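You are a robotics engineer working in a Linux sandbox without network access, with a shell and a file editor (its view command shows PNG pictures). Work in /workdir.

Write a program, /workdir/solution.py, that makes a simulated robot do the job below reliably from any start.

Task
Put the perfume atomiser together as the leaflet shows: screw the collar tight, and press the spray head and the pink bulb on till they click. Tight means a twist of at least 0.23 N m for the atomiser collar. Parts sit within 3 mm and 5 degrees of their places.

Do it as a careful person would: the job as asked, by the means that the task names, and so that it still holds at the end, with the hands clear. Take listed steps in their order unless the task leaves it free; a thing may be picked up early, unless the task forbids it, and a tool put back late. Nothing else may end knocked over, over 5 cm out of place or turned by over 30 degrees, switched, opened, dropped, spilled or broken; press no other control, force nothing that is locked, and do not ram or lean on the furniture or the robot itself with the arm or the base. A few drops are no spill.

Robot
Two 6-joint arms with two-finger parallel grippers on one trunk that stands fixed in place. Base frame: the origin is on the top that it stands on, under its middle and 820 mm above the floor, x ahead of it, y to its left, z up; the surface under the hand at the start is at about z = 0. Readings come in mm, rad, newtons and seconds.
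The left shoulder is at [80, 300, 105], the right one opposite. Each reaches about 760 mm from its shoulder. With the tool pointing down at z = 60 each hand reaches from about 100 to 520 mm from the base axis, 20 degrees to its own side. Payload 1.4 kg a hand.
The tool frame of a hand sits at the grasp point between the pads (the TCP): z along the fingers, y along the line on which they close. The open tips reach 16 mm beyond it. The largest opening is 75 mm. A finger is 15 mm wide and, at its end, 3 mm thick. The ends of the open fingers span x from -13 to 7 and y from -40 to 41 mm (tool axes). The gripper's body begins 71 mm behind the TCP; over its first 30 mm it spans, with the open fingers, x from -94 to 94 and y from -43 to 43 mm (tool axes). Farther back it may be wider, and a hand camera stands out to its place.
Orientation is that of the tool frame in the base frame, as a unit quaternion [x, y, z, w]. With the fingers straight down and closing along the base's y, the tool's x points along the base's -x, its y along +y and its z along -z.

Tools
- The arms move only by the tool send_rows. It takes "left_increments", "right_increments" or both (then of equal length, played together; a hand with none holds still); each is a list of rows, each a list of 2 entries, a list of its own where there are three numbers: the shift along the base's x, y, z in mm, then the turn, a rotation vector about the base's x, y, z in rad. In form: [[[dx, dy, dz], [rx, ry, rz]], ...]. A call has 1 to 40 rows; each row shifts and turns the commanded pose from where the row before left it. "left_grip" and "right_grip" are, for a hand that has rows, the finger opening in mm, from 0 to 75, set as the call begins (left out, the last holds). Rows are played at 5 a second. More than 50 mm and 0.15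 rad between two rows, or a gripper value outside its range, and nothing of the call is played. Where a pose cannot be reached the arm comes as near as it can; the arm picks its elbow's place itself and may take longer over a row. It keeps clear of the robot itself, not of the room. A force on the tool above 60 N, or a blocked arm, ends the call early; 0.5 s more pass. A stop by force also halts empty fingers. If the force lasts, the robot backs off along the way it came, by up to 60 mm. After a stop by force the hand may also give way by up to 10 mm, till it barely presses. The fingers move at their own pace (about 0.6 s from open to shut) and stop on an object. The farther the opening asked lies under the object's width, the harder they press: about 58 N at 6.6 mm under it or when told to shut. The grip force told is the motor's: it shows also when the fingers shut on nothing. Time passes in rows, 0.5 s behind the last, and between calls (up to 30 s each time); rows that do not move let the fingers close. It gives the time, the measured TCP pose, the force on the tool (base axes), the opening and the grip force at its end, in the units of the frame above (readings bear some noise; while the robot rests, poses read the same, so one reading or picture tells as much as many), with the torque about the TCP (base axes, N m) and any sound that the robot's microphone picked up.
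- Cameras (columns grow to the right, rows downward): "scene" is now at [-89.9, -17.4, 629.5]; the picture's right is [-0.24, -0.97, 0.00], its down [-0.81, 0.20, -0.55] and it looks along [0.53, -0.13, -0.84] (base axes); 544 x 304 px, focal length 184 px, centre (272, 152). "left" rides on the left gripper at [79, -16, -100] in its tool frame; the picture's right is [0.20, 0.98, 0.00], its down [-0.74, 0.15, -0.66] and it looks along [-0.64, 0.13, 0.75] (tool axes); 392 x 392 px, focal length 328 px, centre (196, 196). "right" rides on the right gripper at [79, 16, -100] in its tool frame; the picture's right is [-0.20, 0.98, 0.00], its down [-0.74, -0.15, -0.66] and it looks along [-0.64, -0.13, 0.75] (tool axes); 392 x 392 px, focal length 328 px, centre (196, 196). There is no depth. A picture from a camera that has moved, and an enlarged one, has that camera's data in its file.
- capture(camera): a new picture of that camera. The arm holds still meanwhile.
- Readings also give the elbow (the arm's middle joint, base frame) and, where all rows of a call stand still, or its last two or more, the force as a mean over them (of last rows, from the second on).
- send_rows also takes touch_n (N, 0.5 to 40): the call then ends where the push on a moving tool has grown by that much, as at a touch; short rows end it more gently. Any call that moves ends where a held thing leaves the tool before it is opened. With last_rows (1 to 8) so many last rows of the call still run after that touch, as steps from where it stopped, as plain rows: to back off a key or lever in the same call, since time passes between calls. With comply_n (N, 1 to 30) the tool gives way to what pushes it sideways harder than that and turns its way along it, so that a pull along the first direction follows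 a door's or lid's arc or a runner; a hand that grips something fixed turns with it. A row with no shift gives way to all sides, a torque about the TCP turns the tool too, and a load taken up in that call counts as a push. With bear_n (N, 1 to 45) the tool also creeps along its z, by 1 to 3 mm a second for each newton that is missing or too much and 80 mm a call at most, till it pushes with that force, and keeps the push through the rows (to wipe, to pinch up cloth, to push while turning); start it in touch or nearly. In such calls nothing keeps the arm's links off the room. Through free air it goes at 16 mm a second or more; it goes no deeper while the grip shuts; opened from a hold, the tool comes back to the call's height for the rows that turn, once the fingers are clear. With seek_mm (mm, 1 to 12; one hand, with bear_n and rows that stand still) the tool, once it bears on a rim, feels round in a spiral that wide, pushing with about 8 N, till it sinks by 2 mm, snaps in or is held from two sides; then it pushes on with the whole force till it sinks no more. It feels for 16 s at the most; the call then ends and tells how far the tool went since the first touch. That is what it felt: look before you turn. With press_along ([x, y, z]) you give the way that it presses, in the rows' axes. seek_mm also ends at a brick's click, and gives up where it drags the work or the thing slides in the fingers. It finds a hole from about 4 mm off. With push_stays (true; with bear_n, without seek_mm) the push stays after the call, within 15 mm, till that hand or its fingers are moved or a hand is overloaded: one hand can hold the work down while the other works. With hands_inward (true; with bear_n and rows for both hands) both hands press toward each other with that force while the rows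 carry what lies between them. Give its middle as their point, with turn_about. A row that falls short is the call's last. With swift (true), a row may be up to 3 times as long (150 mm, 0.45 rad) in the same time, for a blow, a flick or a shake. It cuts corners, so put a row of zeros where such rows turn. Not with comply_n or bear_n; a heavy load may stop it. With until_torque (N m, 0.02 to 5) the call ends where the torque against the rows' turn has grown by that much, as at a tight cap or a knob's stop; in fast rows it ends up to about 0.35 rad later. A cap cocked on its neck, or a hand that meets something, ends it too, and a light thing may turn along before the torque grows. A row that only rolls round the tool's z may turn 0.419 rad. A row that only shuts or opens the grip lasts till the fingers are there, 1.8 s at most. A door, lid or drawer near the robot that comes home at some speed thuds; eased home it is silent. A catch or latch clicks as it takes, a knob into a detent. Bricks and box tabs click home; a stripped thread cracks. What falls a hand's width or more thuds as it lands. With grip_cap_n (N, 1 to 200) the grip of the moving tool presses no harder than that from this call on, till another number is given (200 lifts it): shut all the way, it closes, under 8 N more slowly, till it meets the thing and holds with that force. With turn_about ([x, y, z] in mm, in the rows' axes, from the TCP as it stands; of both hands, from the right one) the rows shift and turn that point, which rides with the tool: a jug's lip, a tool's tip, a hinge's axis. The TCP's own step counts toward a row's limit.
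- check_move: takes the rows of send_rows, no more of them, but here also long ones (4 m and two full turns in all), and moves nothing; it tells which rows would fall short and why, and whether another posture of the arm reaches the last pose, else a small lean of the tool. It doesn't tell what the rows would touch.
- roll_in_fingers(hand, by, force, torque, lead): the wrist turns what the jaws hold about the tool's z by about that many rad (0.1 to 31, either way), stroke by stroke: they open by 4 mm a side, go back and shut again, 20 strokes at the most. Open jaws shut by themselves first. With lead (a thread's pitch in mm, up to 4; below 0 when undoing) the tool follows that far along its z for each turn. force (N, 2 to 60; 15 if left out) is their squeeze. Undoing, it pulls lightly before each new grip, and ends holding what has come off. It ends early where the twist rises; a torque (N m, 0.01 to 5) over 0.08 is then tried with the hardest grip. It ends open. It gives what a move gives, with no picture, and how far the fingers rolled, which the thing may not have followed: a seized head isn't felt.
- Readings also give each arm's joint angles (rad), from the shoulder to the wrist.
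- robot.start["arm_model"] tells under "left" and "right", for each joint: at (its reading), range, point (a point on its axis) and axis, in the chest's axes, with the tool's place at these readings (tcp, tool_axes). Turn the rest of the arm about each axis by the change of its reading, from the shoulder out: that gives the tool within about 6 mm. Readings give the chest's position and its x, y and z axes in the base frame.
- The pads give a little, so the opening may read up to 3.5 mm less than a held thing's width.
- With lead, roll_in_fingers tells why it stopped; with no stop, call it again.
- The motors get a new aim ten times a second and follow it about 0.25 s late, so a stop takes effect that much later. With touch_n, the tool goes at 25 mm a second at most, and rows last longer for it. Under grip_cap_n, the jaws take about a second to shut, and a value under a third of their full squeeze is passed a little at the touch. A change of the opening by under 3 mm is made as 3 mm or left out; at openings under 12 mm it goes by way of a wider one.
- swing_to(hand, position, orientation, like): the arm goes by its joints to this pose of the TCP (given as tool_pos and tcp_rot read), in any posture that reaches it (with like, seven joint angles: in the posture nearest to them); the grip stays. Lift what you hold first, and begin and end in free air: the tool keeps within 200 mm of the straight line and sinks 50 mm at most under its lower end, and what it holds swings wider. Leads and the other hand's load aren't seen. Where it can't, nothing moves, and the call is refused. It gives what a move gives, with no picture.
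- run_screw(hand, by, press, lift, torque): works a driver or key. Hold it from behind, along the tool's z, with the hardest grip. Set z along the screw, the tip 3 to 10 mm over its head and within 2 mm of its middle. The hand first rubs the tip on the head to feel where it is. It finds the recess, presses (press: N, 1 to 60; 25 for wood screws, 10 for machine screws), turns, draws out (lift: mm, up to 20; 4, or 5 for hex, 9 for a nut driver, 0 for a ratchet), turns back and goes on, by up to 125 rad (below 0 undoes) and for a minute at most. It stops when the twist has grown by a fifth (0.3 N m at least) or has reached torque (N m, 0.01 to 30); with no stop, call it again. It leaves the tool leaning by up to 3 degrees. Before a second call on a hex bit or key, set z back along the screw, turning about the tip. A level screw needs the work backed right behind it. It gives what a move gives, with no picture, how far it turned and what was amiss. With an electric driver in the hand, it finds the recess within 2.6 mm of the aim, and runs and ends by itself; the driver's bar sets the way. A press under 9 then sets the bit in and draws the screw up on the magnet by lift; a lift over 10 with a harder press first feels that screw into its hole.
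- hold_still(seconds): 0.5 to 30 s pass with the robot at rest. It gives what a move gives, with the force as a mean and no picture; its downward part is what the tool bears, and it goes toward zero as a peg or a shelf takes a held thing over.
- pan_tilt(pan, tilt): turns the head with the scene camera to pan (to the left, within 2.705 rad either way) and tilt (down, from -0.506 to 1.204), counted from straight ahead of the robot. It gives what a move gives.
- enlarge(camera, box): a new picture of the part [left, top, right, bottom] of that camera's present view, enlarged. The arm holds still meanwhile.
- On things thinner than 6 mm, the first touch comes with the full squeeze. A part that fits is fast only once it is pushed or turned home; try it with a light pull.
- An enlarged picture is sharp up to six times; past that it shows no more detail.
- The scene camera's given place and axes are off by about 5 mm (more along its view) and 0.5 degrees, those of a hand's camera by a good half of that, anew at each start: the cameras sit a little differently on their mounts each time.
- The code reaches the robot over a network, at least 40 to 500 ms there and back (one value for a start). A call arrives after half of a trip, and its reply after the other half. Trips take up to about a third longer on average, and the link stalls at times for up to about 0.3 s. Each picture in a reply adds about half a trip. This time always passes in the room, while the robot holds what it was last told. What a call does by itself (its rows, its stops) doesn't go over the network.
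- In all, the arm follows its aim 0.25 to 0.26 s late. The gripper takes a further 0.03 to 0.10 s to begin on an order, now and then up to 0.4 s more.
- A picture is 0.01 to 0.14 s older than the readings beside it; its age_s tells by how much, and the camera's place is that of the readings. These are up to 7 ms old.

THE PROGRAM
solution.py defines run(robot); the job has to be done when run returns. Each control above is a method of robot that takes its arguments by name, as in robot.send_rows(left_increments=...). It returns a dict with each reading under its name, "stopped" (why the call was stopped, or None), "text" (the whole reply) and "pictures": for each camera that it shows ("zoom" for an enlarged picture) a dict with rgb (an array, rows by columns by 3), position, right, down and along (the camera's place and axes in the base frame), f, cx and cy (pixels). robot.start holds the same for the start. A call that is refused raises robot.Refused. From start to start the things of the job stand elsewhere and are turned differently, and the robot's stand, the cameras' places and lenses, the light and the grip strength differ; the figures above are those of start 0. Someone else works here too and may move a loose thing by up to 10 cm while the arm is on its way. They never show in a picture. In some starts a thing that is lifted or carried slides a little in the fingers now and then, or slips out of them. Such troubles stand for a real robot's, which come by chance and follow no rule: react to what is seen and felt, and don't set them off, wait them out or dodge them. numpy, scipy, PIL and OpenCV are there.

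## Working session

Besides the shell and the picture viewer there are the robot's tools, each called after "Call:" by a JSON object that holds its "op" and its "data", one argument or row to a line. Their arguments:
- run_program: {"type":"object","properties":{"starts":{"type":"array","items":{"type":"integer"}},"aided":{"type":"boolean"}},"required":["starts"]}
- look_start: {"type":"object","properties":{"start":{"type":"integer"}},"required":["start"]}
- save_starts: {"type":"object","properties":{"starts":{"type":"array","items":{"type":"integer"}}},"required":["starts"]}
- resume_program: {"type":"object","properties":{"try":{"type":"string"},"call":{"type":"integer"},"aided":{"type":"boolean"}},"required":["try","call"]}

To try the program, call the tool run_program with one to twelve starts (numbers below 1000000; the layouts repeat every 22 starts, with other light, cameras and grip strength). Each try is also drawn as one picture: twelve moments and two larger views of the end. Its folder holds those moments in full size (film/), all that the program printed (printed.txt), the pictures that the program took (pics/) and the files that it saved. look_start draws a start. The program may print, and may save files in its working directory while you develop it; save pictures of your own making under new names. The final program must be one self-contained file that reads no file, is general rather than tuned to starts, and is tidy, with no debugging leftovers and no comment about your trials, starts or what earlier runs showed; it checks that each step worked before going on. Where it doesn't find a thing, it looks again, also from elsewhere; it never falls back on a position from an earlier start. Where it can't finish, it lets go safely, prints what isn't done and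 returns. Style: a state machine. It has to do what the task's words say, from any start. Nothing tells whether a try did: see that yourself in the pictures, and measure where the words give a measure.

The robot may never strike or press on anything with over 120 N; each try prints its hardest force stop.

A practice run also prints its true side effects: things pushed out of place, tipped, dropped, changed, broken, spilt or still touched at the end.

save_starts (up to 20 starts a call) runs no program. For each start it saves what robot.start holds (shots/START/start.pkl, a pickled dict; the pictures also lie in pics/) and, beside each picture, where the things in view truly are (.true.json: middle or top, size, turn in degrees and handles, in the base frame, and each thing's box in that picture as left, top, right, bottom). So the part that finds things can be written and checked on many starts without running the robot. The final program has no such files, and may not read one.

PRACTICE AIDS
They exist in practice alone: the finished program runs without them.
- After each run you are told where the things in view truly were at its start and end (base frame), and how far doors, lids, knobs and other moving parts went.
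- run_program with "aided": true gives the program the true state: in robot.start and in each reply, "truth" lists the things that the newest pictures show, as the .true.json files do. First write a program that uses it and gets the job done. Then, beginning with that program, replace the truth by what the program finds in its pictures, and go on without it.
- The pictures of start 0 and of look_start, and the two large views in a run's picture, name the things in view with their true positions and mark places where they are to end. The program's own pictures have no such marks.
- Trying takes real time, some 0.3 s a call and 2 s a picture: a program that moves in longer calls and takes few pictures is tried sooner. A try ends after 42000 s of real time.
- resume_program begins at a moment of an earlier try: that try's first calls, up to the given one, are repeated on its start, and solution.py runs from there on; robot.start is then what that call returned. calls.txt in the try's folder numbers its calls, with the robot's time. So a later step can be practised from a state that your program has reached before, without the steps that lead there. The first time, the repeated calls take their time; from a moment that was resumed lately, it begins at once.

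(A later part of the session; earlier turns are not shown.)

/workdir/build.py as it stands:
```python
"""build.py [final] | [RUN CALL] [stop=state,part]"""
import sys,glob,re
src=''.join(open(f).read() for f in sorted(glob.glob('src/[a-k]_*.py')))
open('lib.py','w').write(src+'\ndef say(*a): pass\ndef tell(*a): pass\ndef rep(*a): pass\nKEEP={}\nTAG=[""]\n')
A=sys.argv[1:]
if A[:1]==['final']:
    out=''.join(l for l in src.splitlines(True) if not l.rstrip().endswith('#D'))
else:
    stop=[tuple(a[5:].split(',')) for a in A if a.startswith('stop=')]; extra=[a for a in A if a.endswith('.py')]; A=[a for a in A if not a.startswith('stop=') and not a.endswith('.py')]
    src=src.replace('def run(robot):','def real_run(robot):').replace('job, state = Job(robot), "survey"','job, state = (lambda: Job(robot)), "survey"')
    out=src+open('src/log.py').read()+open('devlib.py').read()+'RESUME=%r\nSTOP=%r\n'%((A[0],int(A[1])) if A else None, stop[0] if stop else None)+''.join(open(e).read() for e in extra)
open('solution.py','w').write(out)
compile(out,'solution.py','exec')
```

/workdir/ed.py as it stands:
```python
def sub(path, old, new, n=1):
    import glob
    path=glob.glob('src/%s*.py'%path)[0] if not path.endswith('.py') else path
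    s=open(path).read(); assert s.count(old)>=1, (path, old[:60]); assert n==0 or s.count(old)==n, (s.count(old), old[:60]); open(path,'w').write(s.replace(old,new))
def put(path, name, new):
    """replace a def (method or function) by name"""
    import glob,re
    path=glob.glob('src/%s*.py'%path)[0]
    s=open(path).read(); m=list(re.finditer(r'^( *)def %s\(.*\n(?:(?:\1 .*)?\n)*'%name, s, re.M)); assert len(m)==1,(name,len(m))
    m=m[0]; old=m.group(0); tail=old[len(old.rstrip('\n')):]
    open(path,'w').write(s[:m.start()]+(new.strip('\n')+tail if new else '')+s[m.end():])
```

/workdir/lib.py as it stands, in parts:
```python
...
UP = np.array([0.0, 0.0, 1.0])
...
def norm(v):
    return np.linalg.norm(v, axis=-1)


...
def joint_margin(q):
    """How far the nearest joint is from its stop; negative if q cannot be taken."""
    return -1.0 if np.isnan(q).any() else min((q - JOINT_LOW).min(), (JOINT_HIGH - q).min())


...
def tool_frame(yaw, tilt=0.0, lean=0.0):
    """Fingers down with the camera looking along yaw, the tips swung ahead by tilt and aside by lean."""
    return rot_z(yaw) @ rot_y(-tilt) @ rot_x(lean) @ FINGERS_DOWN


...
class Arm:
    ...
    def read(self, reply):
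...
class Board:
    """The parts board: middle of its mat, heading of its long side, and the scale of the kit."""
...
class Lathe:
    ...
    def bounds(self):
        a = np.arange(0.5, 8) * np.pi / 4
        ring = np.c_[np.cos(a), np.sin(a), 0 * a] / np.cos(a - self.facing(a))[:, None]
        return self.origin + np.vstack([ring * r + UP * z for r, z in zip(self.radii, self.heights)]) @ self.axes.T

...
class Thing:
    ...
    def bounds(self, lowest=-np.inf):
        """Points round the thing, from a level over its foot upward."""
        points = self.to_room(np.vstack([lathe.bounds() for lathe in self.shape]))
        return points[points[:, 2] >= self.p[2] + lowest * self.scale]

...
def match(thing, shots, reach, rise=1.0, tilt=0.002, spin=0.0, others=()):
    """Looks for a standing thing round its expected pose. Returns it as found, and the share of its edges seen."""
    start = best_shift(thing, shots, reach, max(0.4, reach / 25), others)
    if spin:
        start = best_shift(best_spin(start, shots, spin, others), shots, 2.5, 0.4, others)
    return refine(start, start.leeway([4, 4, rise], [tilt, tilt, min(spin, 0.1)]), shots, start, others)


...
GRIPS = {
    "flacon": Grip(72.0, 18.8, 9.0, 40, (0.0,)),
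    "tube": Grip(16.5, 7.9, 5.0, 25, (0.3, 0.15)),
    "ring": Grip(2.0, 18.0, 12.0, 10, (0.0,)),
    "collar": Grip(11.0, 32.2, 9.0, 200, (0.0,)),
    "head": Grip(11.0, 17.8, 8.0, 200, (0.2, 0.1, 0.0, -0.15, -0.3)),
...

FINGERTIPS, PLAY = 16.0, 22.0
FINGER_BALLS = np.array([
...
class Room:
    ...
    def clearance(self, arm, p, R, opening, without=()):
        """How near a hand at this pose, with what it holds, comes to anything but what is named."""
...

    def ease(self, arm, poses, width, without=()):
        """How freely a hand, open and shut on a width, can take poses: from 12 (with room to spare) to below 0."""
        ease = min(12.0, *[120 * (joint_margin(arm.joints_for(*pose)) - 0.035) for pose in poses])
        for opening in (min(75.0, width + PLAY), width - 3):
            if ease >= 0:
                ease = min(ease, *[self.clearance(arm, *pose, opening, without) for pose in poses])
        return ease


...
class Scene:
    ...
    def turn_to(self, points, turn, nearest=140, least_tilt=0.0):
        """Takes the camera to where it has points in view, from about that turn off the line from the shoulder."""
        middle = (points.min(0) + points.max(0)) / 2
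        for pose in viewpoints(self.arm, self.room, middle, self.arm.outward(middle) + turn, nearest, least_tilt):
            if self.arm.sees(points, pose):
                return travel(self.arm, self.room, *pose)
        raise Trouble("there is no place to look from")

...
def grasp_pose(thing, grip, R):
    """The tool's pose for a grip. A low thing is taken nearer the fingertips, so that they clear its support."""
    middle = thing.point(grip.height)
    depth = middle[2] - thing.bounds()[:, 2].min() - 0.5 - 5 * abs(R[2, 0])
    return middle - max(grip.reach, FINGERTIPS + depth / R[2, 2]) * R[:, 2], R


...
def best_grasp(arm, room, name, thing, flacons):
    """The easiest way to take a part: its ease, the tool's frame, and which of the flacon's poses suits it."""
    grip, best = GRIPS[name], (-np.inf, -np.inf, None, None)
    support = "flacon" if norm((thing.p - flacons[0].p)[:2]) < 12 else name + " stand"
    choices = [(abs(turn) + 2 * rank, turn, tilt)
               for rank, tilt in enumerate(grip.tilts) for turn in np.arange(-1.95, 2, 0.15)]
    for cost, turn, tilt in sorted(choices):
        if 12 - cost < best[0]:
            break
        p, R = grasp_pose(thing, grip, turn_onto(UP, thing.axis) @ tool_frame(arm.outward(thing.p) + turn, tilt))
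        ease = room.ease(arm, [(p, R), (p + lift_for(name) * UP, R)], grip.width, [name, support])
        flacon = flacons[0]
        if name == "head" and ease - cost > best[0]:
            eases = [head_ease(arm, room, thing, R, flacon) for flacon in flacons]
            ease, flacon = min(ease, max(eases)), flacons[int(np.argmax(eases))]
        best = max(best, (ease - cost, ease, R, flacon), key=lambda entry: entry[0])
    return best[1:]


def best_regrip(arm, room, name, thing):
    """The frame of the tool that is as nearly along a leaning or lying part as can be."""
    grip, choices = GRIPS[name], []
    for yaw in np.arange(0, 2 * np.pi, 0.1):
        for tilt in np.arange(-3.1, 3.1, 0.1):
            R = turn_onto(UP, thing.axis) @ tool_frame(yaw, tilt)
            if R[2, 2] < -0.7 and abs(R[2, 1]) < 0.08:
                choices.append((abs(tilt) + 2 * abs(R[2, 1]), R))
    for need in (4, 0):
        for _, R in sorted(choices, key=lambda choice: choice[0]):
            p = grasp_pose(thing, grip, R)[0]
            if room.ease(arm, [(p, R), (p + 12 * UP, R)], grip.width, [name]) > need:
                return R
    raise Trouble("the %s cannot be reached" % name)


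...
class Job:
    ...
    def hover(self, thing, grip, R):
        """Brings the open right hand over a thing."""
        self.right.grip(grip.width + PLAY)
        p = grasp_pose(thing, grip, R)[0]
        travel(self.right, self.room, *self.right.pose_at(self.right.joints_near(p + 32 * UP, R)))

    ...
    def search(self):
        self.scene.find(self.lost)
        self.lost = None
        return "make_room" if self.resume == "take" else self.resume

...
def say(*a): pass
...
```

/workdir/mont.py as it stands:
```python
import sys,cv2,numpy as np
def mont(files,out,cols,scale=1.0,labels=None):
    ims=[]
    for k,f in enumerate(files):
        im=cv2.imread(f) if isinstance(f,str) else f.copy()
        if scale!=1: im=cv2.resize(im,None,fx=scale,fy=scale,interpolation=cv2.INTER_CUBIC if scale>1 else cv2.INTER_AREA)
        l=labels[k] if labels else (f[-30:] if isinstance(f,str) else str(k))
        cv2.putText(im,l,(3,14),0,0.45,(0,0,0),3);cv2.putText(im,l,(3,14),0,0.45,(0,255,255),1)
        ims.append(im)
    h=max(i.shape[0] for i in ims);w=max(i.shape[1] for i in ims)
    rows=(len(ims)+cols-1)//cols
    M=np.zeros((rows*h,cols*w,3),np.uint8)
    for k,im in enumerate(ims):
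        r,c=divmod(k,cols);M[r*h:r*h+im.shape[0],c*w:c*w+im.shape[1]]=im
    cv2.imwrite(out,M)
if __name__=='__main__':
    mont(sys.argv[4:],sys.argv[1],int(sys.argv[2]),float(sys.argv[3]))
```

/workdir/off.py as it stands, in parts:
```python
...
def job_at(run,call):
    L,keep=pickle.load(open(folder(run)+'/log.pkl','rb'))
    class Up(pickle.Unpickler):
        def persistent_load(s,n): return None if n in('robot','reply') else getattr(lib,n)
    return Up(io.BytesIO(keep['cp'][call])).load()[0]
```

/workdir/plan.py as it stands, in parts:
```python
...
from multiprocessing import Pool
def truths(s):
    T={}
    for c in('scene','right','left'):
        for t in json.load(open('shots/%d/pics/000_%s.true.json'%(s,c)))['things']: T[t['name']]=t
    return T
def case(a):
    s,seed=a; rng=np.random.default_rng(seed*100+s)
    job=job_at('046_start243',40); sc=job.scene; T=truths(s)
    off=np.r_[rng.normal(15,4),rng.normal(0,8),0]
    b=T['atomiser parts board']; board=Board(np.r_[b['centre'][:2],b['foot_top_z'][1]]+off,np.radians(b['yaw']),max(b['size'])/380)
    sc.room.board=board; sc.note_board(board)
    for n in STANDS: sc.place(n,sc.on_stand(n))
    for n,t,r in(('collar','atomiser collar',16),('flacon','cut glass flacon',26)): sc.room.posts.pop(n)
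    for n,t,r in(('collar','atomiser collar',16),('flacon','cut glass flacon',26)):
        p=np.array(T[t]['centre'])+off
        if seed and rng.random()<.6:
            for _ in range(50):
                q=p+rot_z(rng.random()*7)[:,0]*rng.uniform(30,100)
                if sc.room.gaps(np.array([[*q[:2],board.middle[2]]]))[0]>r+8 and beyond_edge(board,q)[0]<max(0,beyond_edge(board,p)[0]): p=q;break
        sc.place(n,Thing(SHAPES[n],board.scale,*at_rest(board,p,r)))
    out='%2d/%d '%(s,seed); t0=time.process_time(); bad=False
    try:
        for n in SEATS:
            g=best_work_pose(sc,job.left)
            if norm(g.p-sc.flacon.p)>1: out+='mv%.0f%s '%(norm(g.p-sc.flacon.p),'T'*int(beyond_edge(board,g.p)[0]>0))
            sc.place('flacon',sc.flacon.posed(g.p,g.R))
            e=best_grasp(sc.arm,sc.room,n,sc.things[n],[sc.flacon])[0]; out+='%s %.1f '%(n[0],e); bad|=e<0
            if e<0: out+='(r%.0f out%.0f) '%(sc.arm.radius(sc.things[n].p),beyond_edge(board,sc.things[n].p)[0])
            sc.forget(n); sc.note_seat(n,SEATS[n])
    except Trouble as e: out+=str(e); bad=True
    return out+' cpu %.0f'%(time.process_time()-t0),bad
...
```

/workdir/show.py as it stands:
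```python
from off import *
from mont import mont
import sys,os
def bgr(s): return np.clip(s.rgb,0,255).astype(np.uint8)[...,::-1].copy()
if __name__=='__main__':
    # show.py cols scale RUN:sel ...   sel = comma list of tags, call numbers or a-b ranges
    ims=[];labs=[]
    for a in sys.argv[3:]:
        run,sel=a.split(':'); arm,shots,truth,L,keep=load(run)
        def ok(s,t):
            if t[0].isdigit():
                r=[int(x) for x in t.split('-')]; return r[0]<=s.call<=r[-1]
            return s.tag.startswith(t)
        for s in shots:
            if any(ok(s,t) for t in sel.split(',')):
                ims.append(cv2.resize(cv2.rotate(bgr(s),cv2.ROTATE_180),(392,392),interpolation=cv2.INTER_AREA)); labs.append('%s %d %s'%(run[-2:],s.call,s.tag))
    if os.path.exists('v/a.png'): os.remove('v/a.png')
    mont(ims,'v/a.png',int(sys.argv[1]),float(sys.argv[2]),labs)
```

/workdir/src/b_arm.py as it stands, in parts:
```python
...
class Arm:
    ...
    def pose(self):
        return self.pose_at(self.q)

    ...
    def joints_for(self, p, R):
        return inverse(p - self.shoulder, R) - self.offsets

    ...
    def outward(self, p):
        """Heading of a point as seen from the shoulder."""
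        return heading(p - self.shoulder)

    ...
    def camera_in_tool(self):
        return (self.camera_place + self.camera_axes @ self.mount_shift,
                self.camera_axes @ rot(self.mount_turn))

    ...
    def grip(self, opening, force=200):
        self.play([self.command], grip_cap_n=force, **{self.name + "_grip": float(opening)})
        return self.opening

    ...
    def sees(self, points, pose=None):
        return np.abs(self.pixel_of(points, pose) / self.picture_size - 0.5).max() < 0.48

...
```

```bash
cd /workdir && python3 - <<'E'
s=open('plan.py').read()
a=s.index('def truths'); b=s.index('def case')
s=s[:a]+'''def truths(s):
    import re
    for d in sorted(glob.glob('runs/0[345]*'),reverse=True):
        if int(d.split('start')[1].split('_')[0])%22!=s: continue
        try: t=open(d+'/say.txt').read()
        except Exception: continue
        m=[re.search(k+r' +\\[([^\\]]*)\\](.*)',t) for k in('cal2','inspect collar','inspect flacon')]
        if all(m):
            v=[np.array(x.group(1).split(),float) for x in m]; w=m[0].group(2).split()
            return Board(v[0],np.radians(float(w[0])),float(w[1])),{'collar':v[1],'flacon':v[2]}
    return None,None
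'''+s[b:]
s=s.replace("T=truths(s)\n","board,T=truths(s)\n    if not board: return '%d none'%s,False\n")
s=s.replace("    off=np.r_[rng.normal(15,4),rng.normal(0,8),0]\n","    off=np.r_[rng.normal(0,6),rng.normal(0,6),0]*(seed>0); board.middle+=off\n")
import re
s=re.sub(r"    b=T\['atomiser parts.*\n","",s)
s=s.replace("np.array(T[t]['centre'])+off","T[n]+off").replace('Pool(4)','Pool(2)')
open('plan.py','w').write(s)
E
time OMP_NUM_THREADS=1 python3 plan.py "[0]" all
```

```text
 0/0 mv20 t 12.0 r 4.6 c 12.0 h 6.7 b 12.0  cpu 2
 1/0 t 12.0 r 1.4 c 1.0 h 12.0 b 12.0  cpu 1
 2/0 mv40 t 12.0 r 5.0 c 12.0 h 12.0 b 12.0  cpu 1
 3/0 mv70 t 12.0 r 5.6 c 12.0 h 5.1 b 12.0  cpu 2
 4/0 t 12.0 r 12.0 c 5.6 h 6.9 b 12.0  cpu 1
 5/0 mv14 t 12.0 r 12.0 c -53.5 (r435 out5) h 9.6 b 12.0  cpu 1
 6/0 mv14 t 12.0 r 12.0 c 12.0 h 11.0 b 12.0  cpu 1
 7/0 t 2.0 r 12.0 c -3.2 (r476 out-22) h 12.0 b 12.0  cpu 1
 8/0 mv101 t 12.0 r 4.3 c 12.0 h 12.0 b 12.0  cpu 1
 9/0 mv94 t 12.0 r 11.9 c 3.6 h 10.4 b 12.0  cpu 1
10/0 mv82 t 12.0 r 1.8 c 12.0 h 10.0 b 12.0  cpu 1
11/0 t 12.0 r 11.5 c -3.2 (r416 out-18) h 12.0 b 12.0  cpu 1
12/0 t 12.0 r 12.0 c 12.0 h 7.2 b 11.9  cpu 2
13/0 mv102 t 12.0 r 12.0 c 10.9 h 9.3 b 12.0  cpu 1
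14/0 mv42 t 12.0 r 12.0 c 9.7 h 9.5 b 12.0  cpu 1
15/0 t 12.0 r 12.0 c 0.6 h 11.5 b 12.0  cpu 1
16/0 t 12.0 r 12.0 c -6.9 (r267 out-14) h 11.8 b 12.0  cpu 1
17/0 mv14 t 12.0 r 7.2 c 11.5 h 0.3 b 12.0  cpu 3
18/0 mv20 t 12.0 r 12.0 c 12.0 h 12.0 b 12.0  cpu 1
19/0 mv40 t 12.0 r 12.0 c 8.9 h 12.0 b 12.0  cpu 1
20/0 mv31 t 12.0 r 1.1 c 12.0 h 5.9 b 12.0  cpu 3
21/0 mv94 t 12.0 r 11.7 c 12.0 h 11.0 b 12.0  cpu 2
4 22
real	0m14.703s
user	0m27.952s
sys	0m0.204s
```

```bash
cd /workdir && W=190 ./sy 046_start253 | grep -vE "candidate|mark|File|\^|^ |^$" | awk -F'[][]' '$2>=32 && ($2<42 || $2>=88)' | head -60; python3 show.py 4 0.7 046_start253:33-36,91-114
```

```text
[32] cal2 [298.48 -84.35 -1.01] -86.26 0.987 0.33 [ -0. 2.71 -15.41 -2.28 28.77 17.32] [1.31 1.69 1.29]
[36] inspect collar [370.83 -23.71 -0.27] [1.08 0.58 0.74] [ 0. -0. 1.] 0.99 0.74
[36] collar [365, -21] y-54 t0 z[-2, 17];
[40] inspect flacon [236.74 -73.04 -1.18] [ 0.39 -0.46 -0.17] [ 0. -0. 1.] 0.87
[40] flacon [231, -71] y-153 t0 z[-2, 75];
[40] STATE make_room ['tube'] call 40 t 123 real 141 cpu 24
[40] STATE take ['tube'] call 40 t 123 real 142 cpu 25
[40] grasp tube ease 12 z [ 0.19 0.22 -0.96] x [-0.62 -0.73 -0.3 ]
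[88] STATE check ['ring'] call 88 t 212 real 256 cpu 27
[91] see flacon [236.7 -72.4 -1.15] [ 0.19 -0.08 0.04] yaw 25.9 0.72
[91] seat ring -0.31 0.98 yaw -0.0
[91] ring [231, -71] y-158 t0 z[77, 81]; flacon [231, -70] y-153 t0 z[-2, 75];
[91] STATE make_room ['collar'] call 91 t 215 real 260 cpu 27
[91] STATE take ['collar'] call 91 t 215 real 260 cpu 27
[91] grasp collar ease -2.43 z [-0. 0. -1.] x [ 0.72 -0.69 -0. ]
[91] STATE stand_up ['collar'] call 91 t 215 real 260 cpu 27
[91] regrip collar z [ 0.47 -0.09 -0.88] x [-0.86 0.16 -0.48]
[94] see collar [370.82 -22.53 -0.48] [-0.02 1.18 -0.21] yaw -17.2 0.32
[94] TROUBLE stand_up ['collar'] Missing('the collar is not where it was expected') 
[95] STATE search ['collar'] call 95 t 224 real 269 cpu 28
[107] board again [ 0.29 -0.03 0. ] -0 0.40
[111] inspect collar [371.56 -23.35 -2.93] [ 1.43 1.06 -1.92] [-0. -0. 1.] 0.99 0.74
[111] collar [365, -20] y-54 t0 z[-2, 17];
[111] STATE make_room ['collar'] call 111 t 276 real 321 cpu 32
[111] STATE take ['collar'] call 111 t 276 real 321 cpu 32
[111] grasp collar ease -5.11 z [ 0. 0. -1.] x [ 0.72 -0.69 -0. ]
[111] STATE stand_up ['collar'] call 111 t 276 real 321 cpu 32
[111] regrip collar z [ 0.47 -0.09 -0.88] x [-0.86 0.16 -0.48]
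[114] see collar [373.49 -23.49 -3.01] [ 1.93 -0.14 -0.08] yaw -20.1 0.31
[114] TROUBLE stand_up ['collar'] Missing('the collar is not where it was expected') 
[115] STATE search ['collar'] call 115 t 284 real 328 cpu 32
[127] board again [-0.27 0.25 0. ] 0 0.42
[131] inspect collar [370.83 -23.57 -1.41] [-0.97 0.43 -0.4 ] [-0. -0. 1.] 0.99 0.74
[131] collar [365, -20] y-54 t0 z[-2, 17];
[131] STATE make_room ['collar'] call 131 t 339 real 379 cpu 36
[131] STATE take ['collar'] call 131 t 339 real 379 cpu 36
[131] grasp collar ease -3.56 z [ 0. 0. -1.] x [ 0.72 -0.69 -0. ]
[131] STATE stand_up ['collar'] call 131 t 339 real 379 cpu 36
[131] regrip collar z [ 0.47 -0.09 -0.88] x [-0.86 0.16 -0.48]
[134] see collar [372.05 -22.76 -1.6 ] [ 1.22 0.81 -0.19] yaw -22.9 0.29
[134] TROUBLE stand_up ['collar'] Missing('the collar is not where it was expected') 
[135] STATE search ['collar'] call 135 t 347 real 386 cpu 37
[147] board again [ 0.16 -0.01 0. ] -0 0.46
[151] inspect collar [371.38 -23.44 -2.09] [ 1.36 0.73 -1.07] [ 0. -0. 1.] 0.99 0.74
[151] collar [365, -20] y-54 t0 z[-2, 17];
[151] STATE make_room ['collar'] call 151 t 400 real 436 cpu 40
[151] STATE take ['collar'] call 151 t 400 real 436 cpu 40
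[151] grasp collar ease -4.27 z [-0. 0. -1.] x [ 0.72 -0.69 -0. ]
[151] STATE stand_up ['collar'] call 151 t 400 real 436 cpu 40
[151] regrip collar z [ 0.47 -0.09 -0.88] x [-0.86 0.16 -0.48]
[154] see collar [372.18 -22.8 -2.21] [ 0.8 0.65 -0.12] yaw 20.1 0.30
[154] TROUBLE stand_up ['collar'] Missing('the collar is not where it was expected') 
[155] STATE search ['collar'] call 155 t 407 real 443 cpu 41
[167] board again [-0.26 0.17 0. ] 0 0.57
[171] inspect collar [371.14 -23.61 -1.65] [-0.53 0.21 -0.64] [ 0. -0. 1.] 0.99 0.74
[171] collar [365, -20] y-54 t0 z[-2, 17];
[171] STATE make_room ['collar'] call 171 t 463 real 497 cpu 45
[171] STATE take ['collar'] call 171 t 463 real 497 cpu 45
[171] grasp collar ease -3.82 z [-0. 0. -1.] x [ 0.72 -0.69 -0. ]
[171] STATE stand_up ['collar'] call 171 t 463 real 497 cpu 45
```

View /workdir/v/a.png

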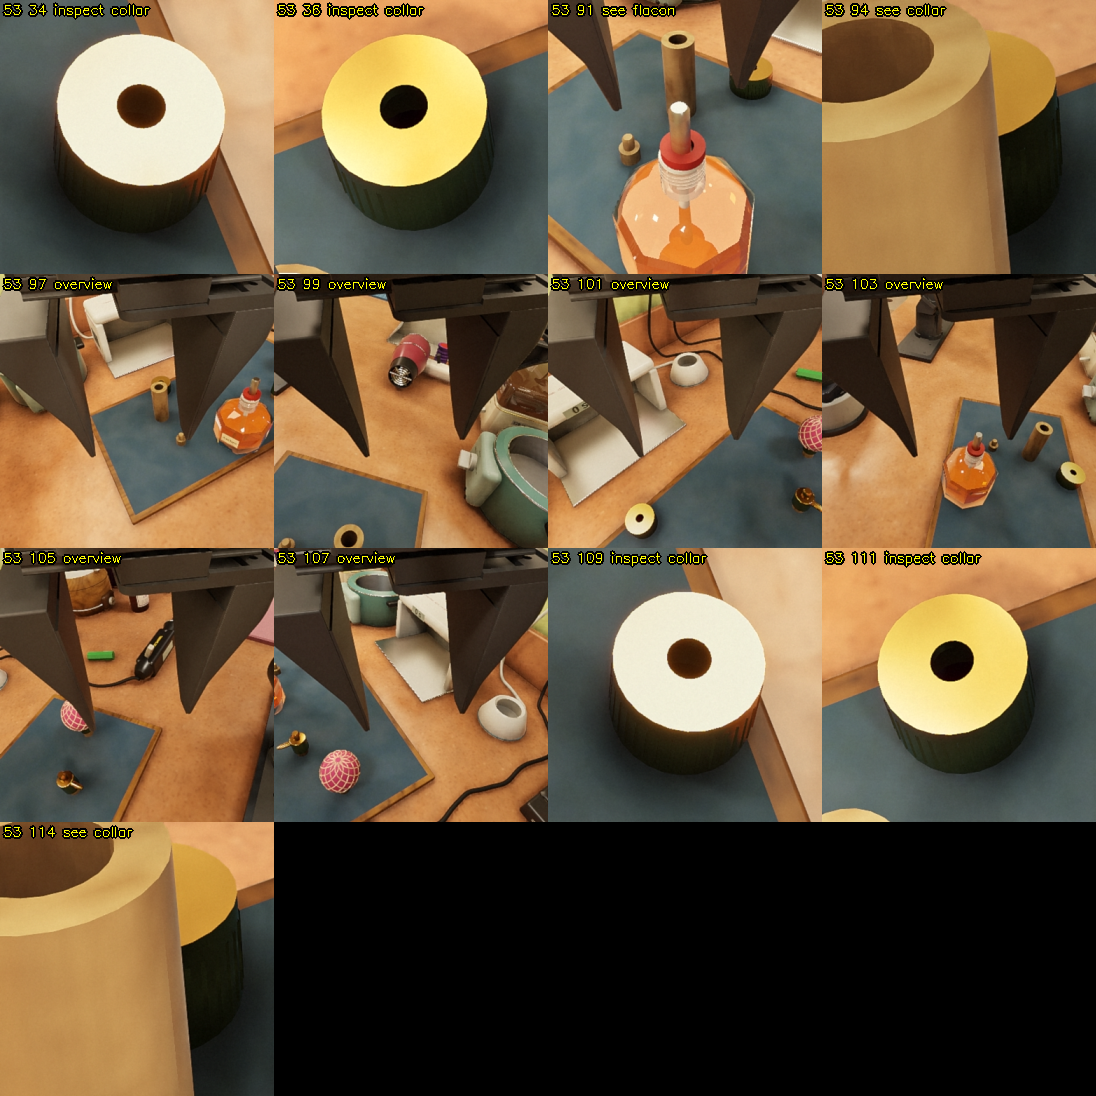

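```bash
cd /workdir && cat > e1.py <<'E'
from ed import *
sub('g_room','''FINGERTIPS, PLAY = 16.0, 22.0''','''FINGERTIPS, PLAY, HOVER = 16.0, 22.0, 32.0''')
sub('g_room','''    def ease(self, arm, poses, width, without=()):''','''    def hidden(self, arm, p, R, points):
        """The share of points that posts beside them hide from the camera of a hand at this pose."""
        posts = np.vstack(list(self.posts.values()))
        posts = posts[cdist(posts[:, :2], points[:, :2]).min(1) > posts[:, 2] + 1]
        rays = np.linspace(points, p + R @ arm.camera_in_tool()[0], 30)
        inside = (norm(rays[..., None, :2] - posts[:, :2]) < posts[:, 2]) & (rays[..., 2:] < posts[:, 3])
        return inside.any((0, 2)).mean()

    def ease(self, arm, poses, width, without=()):''')
sub('k_1','''        flacon = flacons[0]
        if name == "head"''','''        flacon = flacons[0]
        cost += 15 * room.hidden(arm, p + HOVER * UP, R, thing.bounds(-1))
        if name == "head"''')
sub('k_1','''            if room.ease(arm, [(p, R), (p + 12 * UP, R)], grip.width, [name]) > need:
''','''            if (room.hidden(arm, p + HOVER * UP, R, thing.bounds()) < 0.3
                    and room.ease(arm, [(p, R), (p + 12 * UP, R)], grip.width, [name]) > need):
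''')
sub('k_2','p + 32 * UP','p + HOVER * UP')
sub('j_scene','''            if self.arm.sees(points, pose):''','''            if self.arm.sees(points, pose) and self.room.hidden(self.arm, *pose, points) < 0.3:''')
E
python3 e1.py && python3 build.py && cat > t.py <<'E'
from off import *
job=job_at('046_start253',91); sc=job.scene; arm=job.right; t=sc.things['collar']
e,R,_=best_grasp(arm,sc.room,'collar',t,[sc.flacon]); print(e,R[:,0])
R=best_regrip(arm,sc.room,'collar',t); p=grasp_pose(t,GRIPS['collar'],R)[0]; print(R[:,2],R[:,0],sc.room.hidden(arm,p+32*UP,R,t.bounds()),sc.room.ease(arm,[(p,R)],32.2,['collar']))
for turn in np.arange(-3,3.1,.3):
    p,R=grasp_pose(t,GRIPS['collar'],tool_frame(arm.outward(t.p)+turn))
    print('%.1f margin %.3f clr %.1f hid %.2f'%(turn,joint_margin(arm.joints_for(p+22*UP,R)),sc.room.clearance(arm,p,R,54,['collar']),sc.room.hidden(arm,p+32*UP,R,t.bounds())))
E
python3 t.py; cat src/b_arm.py
```

```text
-2.4334233781150374 [ 0.72 -0.69 -0.  ]
[ 0.09 -0.04 -1.  ] [ 0.9  -0.43  0.1 ] 0.0 3.489730935708435
-3.0 margin -0.907 clr -2.5 hid 0.00
-2.7 margin -0.574 clr -5.0 hid 0.00
-2.4 margin -0.246 clr -7.9 hid 0.00
-2.1 margin 0.073 clr -7.9 hid 0.00
-1.8 margin 0.382 clr -21.7 hid 0.00
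-1.5 margin 0.358 clr -33.3 hid 0.00
-1.2 margin 0.324 clr -38.0 hid 0.00
-0.9 margin 0.291 clr -35.3 hid 0.00
-0.6 margin 0.263 clr -30.4 hid 0.00
-0.3 margin 0.244 clr -37.3 hid 0.00
-0.0 margin 0.237 clr -36.9 hid 0.00
0.3 margin 0.244 clr -29.4 hid 0.00
0.6 margin 0.263 clr -15.2 hid 0.00
0.9 margin 0.291 clr -7.9 hid 0.00
1.2 margin 0.324 clr -12.7 hid 0.00
1.5 margin 0.358 clr -3.6 hid 0.00
1.8 margin 0.347 clr -2.4 hid 0.00
2.1 margin 0.038 clr -2.4 hid 0.00
2.4 margin -0.281 clr -3.6 hid 0.00
2.7 margin -0.608 clr -12.7 hid 0.00
3.0 margin -0.942 clr -4.9 hid 0.00


# --------------------------------------------------------------------- arm

LIFT = np.eye(6)[1]


class Arm:
    """One arm: moves it in true coordinates despite its offsets and joint friction."""

    DEAD_BAND = np.array([7.0, 15, 16, 12, 13, 13]) * 1e-3
    BACKLASH = np.array([2.4, 0, 0, 0.3, 1.5, 0.9]) * 1e-3
    RUN_UP = np.array([1.0, 0.6, 1.0, -1, 1, 1]) * 0.02
    STIFFNESS = np.array([80.0, 80, 80, 20, 10, 10])

    def __init__(self, robot, name):
        self.robot, self.name = robot, name
        self.shoulder, self.offsets = SHOULDERS[name], np.zeros(6)
        self.mount_shift, self.mount_turn = np.zeros(3), np.zeros(3)
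        self.side = np.zeros(6)
        self.sounds = []
        self.held, self.taken = None, None
        self.read(robot.start)
        self.rebase()
        picture = robot.start["pictures"][name]
        p, R = self.pose_as_read
        place, axes = camera_as_read(picture)
        self.camera_place, self.camera_axes = R.T @ (place - p), R.T @ axes
        self.picture_size = picture["rgb"].shape[1]
        self.focal = picture["f"]

    def read(self, reply):
        self.reply = reply
        p, quaternion, self.force, self.torque = (np.array(reply[self.name + key], float) for key in
                                                  ("_tool_pos", "_tcp_rot", "_ft_force", "_wrist_torque"))
        self.pose_as_read = p, Rotation.from_quat(quaternion).as_matrix()
        self.motors = inverse(p - SHOULDERS[self.name], self.pose_as_read[1])
        self.q = self.motors + sag(self.motors) - self.side * self.BACKLASH
        self.opening = float(reply[self.name + "_opening"])

    def rebase(self):
        """Takes the measured pose as the commanded one, as the robot does after a stop."""
        self.command, self.lead = self.motors.copy(), self.motors.copy()
        self.aim = self.q.copy()
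        self.bias = np.zeros(6)

    def pose_at(self, q):
        p, R = forward(q + self.offsets)
        return self.shoulder + p, R

    @property
    def pose(self):
        return self.pose_at(self.q)

    @property
    def aimed_pose(self):
        return self.pose_at(self.aim)

    def joints_for(self, p, R):
        return inverse(p - self.shoulder, R) - self.offsets

    def joints_near(self, p, R, margin=0.05):
        """Joint angles for a pose, with the fingers swung outward as far as the wrist's stop demands."""
        axis = rot_z(self.outward(p))[:, 1]
        for tilt in np.arange(0, 0.9, 0.03):
            q = self.joints_for(p, rot(-axis * tilt) @ R)
            if q[3] < JOINT_HIGH[3] - margin:
                break
        return q

    def hold(self, thing, anew=True):
        """Notes that a thing of the room rides with the tool: newly taken, or just measured again."""
        p, R = self.pose
        self.held = thing.posed((thing.p - p) @ R, R.T @ thing.R)
        self.taken = self.held if anew else self.taken

    def in_room(self, thing):
        p, R = self.pose
        return thing.posed(p + R @ thing.p, R @ thing.R)

    @property
    def load(self):
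        """The held thing, in the room."""
        return self.in_room(self.held)

    def pose_to_bring(self, height, p, R, to_dip=0.0):
        """The pose of the tool, turned about like R, that has that height of the held thing at p.

        The thing is upright there, or will be after a dip of the given depth.
        """
        upright = rot_z(self.outward(p)) @ rot_y(-to_dip / self.radius(p)) @ UP
        R = turn_onto(R @ self.held.axis, upright) @ R
        return p - R @ self.held.point(height), R

    def outward(self, p):
        """Heading of a point as seen from the shoulder."""
        return heading(p - self.shoulder)

    def radius(self, p):
        return norm((p - self.shoulder)[..., :2])

    def camera_in_tool(self):
        return (self.camera_place + self.camera_axes @ self.mount_shift,
                self.camera_axes @ rot(self.mount_turn))

    def play(self, commands, **options):
        """Sends commanded joint angles as rows. Returns whether all of them were played."""
        poses = [forward(q) for q in [self.command] + commands]
        rows = [[(p1 - p0).tolist(), rot_vector(R1 @ R0.T).tolist()]
                for (p0, R0), (p1, R1) in zip(poses, poses[1:])]
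        reply = self.robot.send_rows(**{self.name + "_increments": rows}, **options)
        self.read(reply)
        self.sounds += [str(reply["heard"])] if reply.get("heard") else []
        if reply.get('heard') or reply['stopped']: say('EVENT', reply.get('heard'), reply['stopped'])  #D
        self.command = commands[-1].copy()
        if reply["stopped"] or "out of reach" in reply["text"]:
            self.rebase()
            return False
        return True

    def follow(self, path, rest=1, push=0.0, **options):
        """Moves through joint angles, bearing down with push newtons (one value, or one for each step).

        Each joint's command leads it by its dead band, on the side to which it last moved.
        """
        commands, turned_at = [self.command], self.aim.copy()
        for q, force in zip(path, np.broadcast_to(push, len(path))):
            gone = q - turned_at
            moves = (gone * self.side > 1e-6) | (np.abs(gone) > 0.004)
            self.side = np.where(moves, np.sign(gone), self.side)
            turned_at = np.where(moves, q, turned_at)
            self.lead = np.where(moves, q - sag(q) + self.bias + self.side * self.DEAD_BAND, self.lead)
            goal = np.clip(self.lead - force * levers(q) / self.STIFFNESS, JOINT_LOW + 0.002, JOINT_HIGH - 0.002)
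            commands += self.arc(commands[-1], goal, 1.55)
        commands = commands[1:] + commands[-1:] * rest
        self.aim = turned_at
        return all(self.play(commands[i:i + 40], **options) for i in range(0, len(commands), 40))

    def bear(self, before, after, rest=1):
        """Changes the downward push gradually."""
        forces = np.linspace(before, after, int(abs(after - before) / 4) + 2)[1:]
        return self.follow([self.aim] * len(forces), rest, forces)

    def line(self, p, R=None, step=25.0):
        """Joint angles along the straight line from the aimed pose to another."""
        p0, R0 = self.aimed_pose
        turn = np.zeros(3) if R is None else rot_vector(R @ R0.T)
        count = int(max(1, np.ceil(norm(p - p0) / step), np.ceil(norm(turn) / 0.085)))
        return [self.joints_for(p0 + (p - p0) * t, rot(turn * t) @ R0)
                for t in np.arange(1, count + 1) / count]

    def arc(self, start, end, stride=1.0):
        """Joint angles along the straight line in joint space."""
        count = 1
        while True:
            path = [start + (end - start) * t for t in np.arange(count + 1) / count]
            poses = [forward(q) for q in path]
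            if all(norm(p1 - p0) < 30 * stride and norm(rot_vector(R1 @ R0.T)) < 0.09 * stride
                   for (p0, R0), (p1, R1) in zip(poses, poses[1:])):
                return path[1:]
            count += 1 + count // 4

    def run(self, path, **options):
        """Follows a path through free air."""
        if min(joint_margin(q) for q in path) < 0:
            raise Trouble("a pose is out of reach")
        if not self.follow(path, **options):
            raise Trouble("a move was stopped: %s" % (self.reply["stopped"] or "out of reach"))

    def move(self, p, R=None, step=25.0, **options):
        self.run(self.line(np.asarray(p, float), R, step), **options)

    def shift(self, by, step=25.0, **options):
        self.move(self.aimed_pose[0] + by, None, step, **options)

    def rise(self, height):
        p, R = self.aimed_pose
        self.run([self.joints_near(p + UP * z, R, 0.02) for z in np.linspace(0, height, int(height / 6) + 2)[1:]])

    def turn(self, pivot, angle, step=0.12, **options):
        """Turns the hand about the vertical through a point given in the tool's frame."""
        p, R = self.aimed_pose
        turns = [rot_z(a) for a in np.linspace(0, angle, int(abs(angle) / step) + 2)[1:]]
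        self.run([self.joints_for(p + (R - turn @ R) @ pivot, turn @ R) for turn in turns], **options)

    def settle(self, p, R, above=0.0, within=0.5, tries=10):
        """Comes to rest, by short run-ups from above, where lowering the shoulder alone leads to a pose."""
        goal = self.joints_for(p, R)
        hover = goal - LIFT * above / self.radius(p)
        for attempt in range(tries):
            self.run([hover - self.RUN_UP * k for k in (1, 1, 0.6, 0.27, 0)])
            self.bias = np.clip(self.bias + (hover - self.q) / (1 + 0.6 * min(attempt, 3)), -0.04, 0.04)
            height = self.pose[0][2] - self.pose_at(hover)[0][2]
            miss = norm((self.pose_at(self.q + goal - hover)[0] - p)[:2])
            say('   settle', miss, height, (self.q - hover) * 1e3)  #D
            if miss < within * (1 + 0.1 * attempt) and abs(height) < 1 + 0.2 * attempt:
                break
        return miss

    def dip(self, depth, step=2.0, **options):
        """Lowers the hand by the shoulder alone, which keeps it from straying sideways."""
        angle = depth / self.radius(self.pose[0])
        count = int(np.ceil(abs(depth) / step))
        self.lead = self.aim - sag(self.aim) + self.bias + 0.5 * self.side * self.DEAD_BAND
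        return self.follow([self.aim + LIFT * angle * (i + 1) / count for i in range(count)], **options)

    def grip(self, opening, force=200):
        self.play([self.command], grip_cap_n=force, **{self.name + "_grip": float(opening)})
        return self.opening

    def shoot(self, centre=None, zoom=1.0):
        """A picture of the hand camera, enlarged about a pixel if asked."""
        if zoom <= 1:
            return Shot(self, self.robot.capture(camera=self.name)["pictures"][self.name])
        half = int(self.picture_size / zoom / 2)
        u, v = np.clip(np.round(centre), half, self.picture_size - half).astype(int).tolist()
        reply = self.robot.enlarge(camera=self.name, box=[u - half, v - half, u + half, v + half])
        return Shot(self, reply["pictures"]["zoom"])

    def pixel_of(self, points, pose=None):
        """Where points of the room are expected in the hand camera's whole picture."""
        p, R = pose or self.pose
        place, axes = self.camera_in_tool()
        local = ((points - p) @ R - place) @ axes
        return local[..., :2] / np.maximum(local[..., 2:], 1.0) * self.focal + self.picture_size / 2

    def sees(self, points, pose=None):
        return np.abs(self.pixel_of(points, pose) / self.picture_size - 0.5).max() < 0.48

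    def shoot_at(self, points, room=1.15):
        """A picture enlarged so that it just shows the given points."""
        pixels = self.pixel_of(np.asarray(points, float))
        low, high = pixels.min(0), pixels.max(0)
        return self.shoot((low + high) / 2, min(5.0, self.picture_size / (room * (high - low).max())))
```

```bash
cd /workdir && for r in 225 242 260 255 258 226; do echo == $r; W=150 ./sy 046_start$r | grep -A1 -E "ENTRY|miss" | grep -E "ENTRY|miss|z\[" | grep -B2 -A2 miss | grep -v "^--" | sed 's/ y-*[0-9]* t/ t/g' | tr '\n' ' ' | sed 's/\[[0-9]*\] ENTRY/\n&/g' | cut -c1-200; echo; done
```

```text
== 225

[176] ENTRY collar 1.46 depth 1.96 [176] collar [264, -143] t2 z[81, 100]; tube [265, -142] t1 z[17, 97]; [177] miss 1.82 1.03 
[187] ENTRY collar 1.45 depth 2.03 [187] collar [265, -141] t2 z[81, 100]; tube [265, -142] t2 z[17, 97]; [188] miss 0.43 2.46 
[198] ENTRY collar 1.05 depth 1.05 [198] collar [263, -142] t1 z[81, 100]; tube [265, -142] t1 z[17, 97]; [199] miss 0.12 0.09 
[209] ENTRY collar 0.73 depth 0.73 [209] collar [263, -142] t1 z[81, 100]; tube [265, -142] t3 z[17, 97]; [210] miss -0.22 0.42 
[229] ENTRY collar 1.03 depth 1.03 [229] collar [263, -142] t1 z[81, 100]; tube [265, -142] t2 z[17, 97]; [230] miss 0.36 -0.21 
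[243] ENTRY collar 1.50 depth 2.20 [243] collar [263, -142] t1 z[81, 100]; tube [266, -142] t1 z[17, 97]; [244] miss 0.24 -0.39 
[262] ENTRY collar 4.89 depth 4.89 [262] collar [265, -143] t1 z[77, 96]; tube [265, -142] t0 z[17, 96]; 

== 242

[140] ENTRY collar -0.02 depth -0.02 [140] collar [279, -157] t1 z[100, 120]; tube [279, -154] t0 z[29, 117]; [141] miss 3.17 1.10 
[151] ENTRY collar 0.73 depth 0.73 [151] collar [278, -153] t1 z[100, 120]; tube [279, -154] t2 z[29, 117]; [152] miss 0.34 2.11 
[166] ENTRY collar 0.50 depth 0.50 [166] collar [277, -153] t1 z[100, 120]; tube [279, -154] t0 z[29, 117]; [167] miss -2.98 0.36 
[179] ENTRY collar 0.41 depth 0.41 [179] collar [278, -156] t1 z[100, 120]; tube [279, -154] t0 z[29, 117]; [180] miss 1.92 -0.43 
[205] ENTRY collar 0.29 depth 0.29 [205] collar [278, -154] t1 z[100, 120]; tube [279, -154] t2 z[29, 118]; [206] miss 0.49 0.85 
[216] ENTRY collar 0.63 depth 0.63 [216] collar [276, -155] t1 z[100, 120]; tube [279, -154] t0 z[29, 117]; [217] miss 0.01 -1.08 
[243] ENTRY collar 4.68 depth 4.68 [243] collar [278, -154] t1 z[95, 116]; tube [279, -154] t0 z[29, 117]; 

== 260

[182] ENTRY collar 0.43 depth 0.43 [182] collar [318, -57] t1 z[90, 110]; tube [316, -55] t0 z[22, 106]; [183] miss 3.22 1.47 
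[206] ENTRY collar 0.63 depth 0.63 [206] collar [314, -55] t1 z[90, 110]; tube [317, -55] t1 z[22, 106]; [207] miss -2.52 -1.50 
[240] ENTRY collar 4.36 depth 4.36 [240] collar [315, -55] t1 z[86, 106]; tube [316, -55] t0 z[22, 106]; 
[422] ENTRY head -0.63 depth 0.29 [422] head [306, -67] t2 z[106, 138]; tube [308, -63] t0 z[22, 106]; [423] miss -3.36 0.67 
[439] ENTRY head -0.50 depth 0.61 [439] head [303, -70] t2 z[105, 137]; tube [308, -62] t0 z[22, 106]; [440] miss 1.73 -0.54 
[454] ENTRY head 1.55 depth 4.47 [454] head [305, -69] t2 z[102, 133]; tube [308, -63] t0 z[22, 106]; 
[493] ENTRY bulb -2.32 depth -0.92 [493] bulb [300, -61] t2 z[124, 181]; tube [300, -61] t0 z[22, 106]; [494] miss -3.19 0.56 
[509] ENTRY bulb 6.75 depth 6.75 [509] bulb [299, -61] t1 z[116, 172]; tube [300, -61] t0 z[22, 106]; 

== 255

[345] ENTRY bulb -2.27 depth -1.51 [345] bulb [264, -106] t2 z[122, 179]; tube [262, -108] t0 z[19, 103]; [346] miss -3.61 0.11 
[356] ENTRY bulb -0.95 depth 0.09 [356] bulb [262, -107] t2 z[121, 179]; tube [262, -108] t0 z[19, 104]; [357] miss 2.12 -0.42 
[380] ENTRY bulb -0.72 depth 0.06 [380] bulb [263, -107] t2 z[121, 179]; tube [263, -108] t0 z[19, 104]; [381] miss -0.14 -0.28 
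[396] ENTRY bulb -0.90 depth -0.05 [396] bulb [262, -108] t2 z[121, 179]; tube [263, -107] t0 z[19, 104]; [397] miss 0.66 0.49 
[424] ENTRY bulb 4.73 depth 4.73 [424] bulb [263, -106] t1 z[115, 172]; tube [263, -108] t0 z[19, 103]; 

== 258

[371] ENTRY head -0.27 depth 0.95 [371] head [324, -191] t1 z[104, 136]; tube [329, -189] t0 z[21, 105]; [372] miss -1.42 -0.29 
[395] ENTRY head -0.69 depth 0.21 [395] head [322, -195] t2 z[104, 136]; tube [329, -189] t0 z[21, 105]; [396] miss 1.43 0.42 
[408] ENTRY head 2.53 depth 6.47 [408] head [324, -193] t1 z[98, 130]; tube [329, -189] t0 z[21, 105]; 

== 226

[350] ENTRY head 0.05 depth 0.86 [350] head [265, -57] t2 z[98, 129]; tube [267, -52] t0 z[18, 99]; [351] miss -1.43 0.40 
[371] ENTRY head 1.63 depth 6.32 [371] head [264, -58] t2 z[92, 123]; tube [267, -52] t0 z[18, 99]; 
[404] ENTRY bulb -1.98 depth -1.02 [404] bulb [269, -49] t2 z[116, 172]; tube [267, -52] t0 z[18, 99]; [405] miss -3.86 0.26 
[416] ENTRY bulb -0.87 depth 0.16 [416] bulb [265, -52] t3 z[115, 171]; tube [267, -52] t0 z[18, 99]; [417] miss 2.31 -0.69 
[429] ENTRY bulb 5.99 depth 5.99 [429] bulb [268, -51] t1 z[109, 164]; tube [267, -52] t0 z[18, 99]; 
```

```bash
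cd /workdir && cat > en.py <<'E'
import glob,re,sys,collections
for run in sys.argv[1:]:
    S=collections.defaultdict(list)
    for d in sorted(glob.glob('runs/%s*'%run)):
        n=collections.Counter(); first={}
        for l in open(d+'/say.txt'):
            m=re.match(r'\[(\d+)\] +ENTRY (\w+) (\S+)',l)
            if m: n[m.group(2)]+=1
        for k,v in n.items(): S[k].append(v)
    print(run,' | '.join('%s %s'%(k,''.join(map(str,v))) for k,v in S.items()))
E
python3 en.py 036 037 038 039 040 041 042 043 044 045 046; W=170 ./sy 046_start242 | awk -F'[][]' '$2>=125 && $2<=168'; python3 show.py 4 0.75 046_start242:128-168
```

```text
036 tube 111111 | ring 111111 | collar 121121 | head 111111 | bulb 111111
037 tube 11111111 | ring 11111111 | collar 21121121 | head 11141111 | bulb 11471116
038 collar 1
039 
040 tube 2
041 head 1
042 
043 
044 tube 11111111111 | ring 11111111211 | collar 211112111 | head 111111111 | bulb 111112631
045 tube 1 | ring 1
046 tube 1111111111 | ring 1112111111 | collar 717111131 | head 121111331 | bulb 131115121
[125] held collar [ 0.01 -0.28 20.03] [-0.16 -1.08 -0.45] axis [-0.81 -0.56] [-0.53 -0.1 ] 0.99
[126] see flacon [ 288.46 -152.29 8.75] [0.85 0.2 0.22] yaw 2.6 0.70
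[132] see flacon [ 288.78 -151.69 8.52] [ 0.31 0.6 -0.01] yaw 2.6 0.80
[139] see flacon [ 288.64 -151.77 8.16] [-0.14 -0.08 -0.37] yaw 2.6 0.79
[140] dipped tcp [ 289.56 -154.85 120.18] off [ 1.47 -0.7 5.15] F [-3. -0.8 4.3] T [ 0.14 -0.02 0.07] open 30.20
[140] ENTRY collar -0.02 depth -0.02
[140] collar [279, -157] y-69 t1 z[100, 120]; tube [279, -154] y-82 t0 z[29, 117];
[141] see flacon [ 288.92 -151.56 8.22] [ 0.29 0.22 -0.31] yaw 2.6 0.83
[141] miss 3.17 1.10
[142] entry ease 5.26
[144] held collar [ 0.17 -0.08 20.32] [-0. -0.88 -0.16] axis [-0.67 -0.56] [-0.38 -0.1 ] 0.99
[145] see flacon [ 288.68 -151.9 8.68] [-0.24 -0.34 0.15] yaw 2.6 0.68
[150] see flacon [ 289.02 -151.57 8.53] [0.34 0.32 0. ] yaw 2.6 0.73
[151] dipped tcp [ 288.89 -151.58 120.09] off [ 1.22 -0.54 4.63] F [-1.9 -1.8 2.6] T [ 0.05 0.03 -0.02] open 30.20
[151] ENTRY collar 0.73 depth 0.73
[151] collar [278, -153] y-69 t1 z[100, 120]; tube [279, -154] y-82 t2 z[29, 117];
[152] see flacon [ 289. -151.89 8.41] [-0.02 -0.32 -0.12] yaw 2.6 0.86
[152] miss 0.34 2.11
[153] entry ease 5.06
[155] held collar [-0.28 0.07 20.11] [-0.45 -0.73 -0.37] axis [-0.77 -0.6 ] [-0.48 -0.15] 1.00
[156] see flacon [ 288.6 -151.75 8.89] [-0.4 0.14 0.36] yaw 2.6 0.71
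[165] see flacon [ 288.9 -151.63 8.38] [ 0.3 0.11 -0.15] yaw 2.6 0.74
[166] dipped tcp [ 287.52 -151.16 119.97] off [0.66 0.25 4.48] F [ 0.1 -0.6 3.3] T [0.02 0.02 0.05] open 30.20
[166] ENTRY collar 0.50 depth 0.50
[166] collar [277, -153] y-69 t1 z[100, 120]; tube [279, -154] y-83 t0 z[29, 117];
[167] see flacon [ 288.88 -151.5 8.35] [-0.02 0.13 -0.18] yaw 2.6 0.78
[167] miss -2.98 0.36
[168] entry ease 5.22
```

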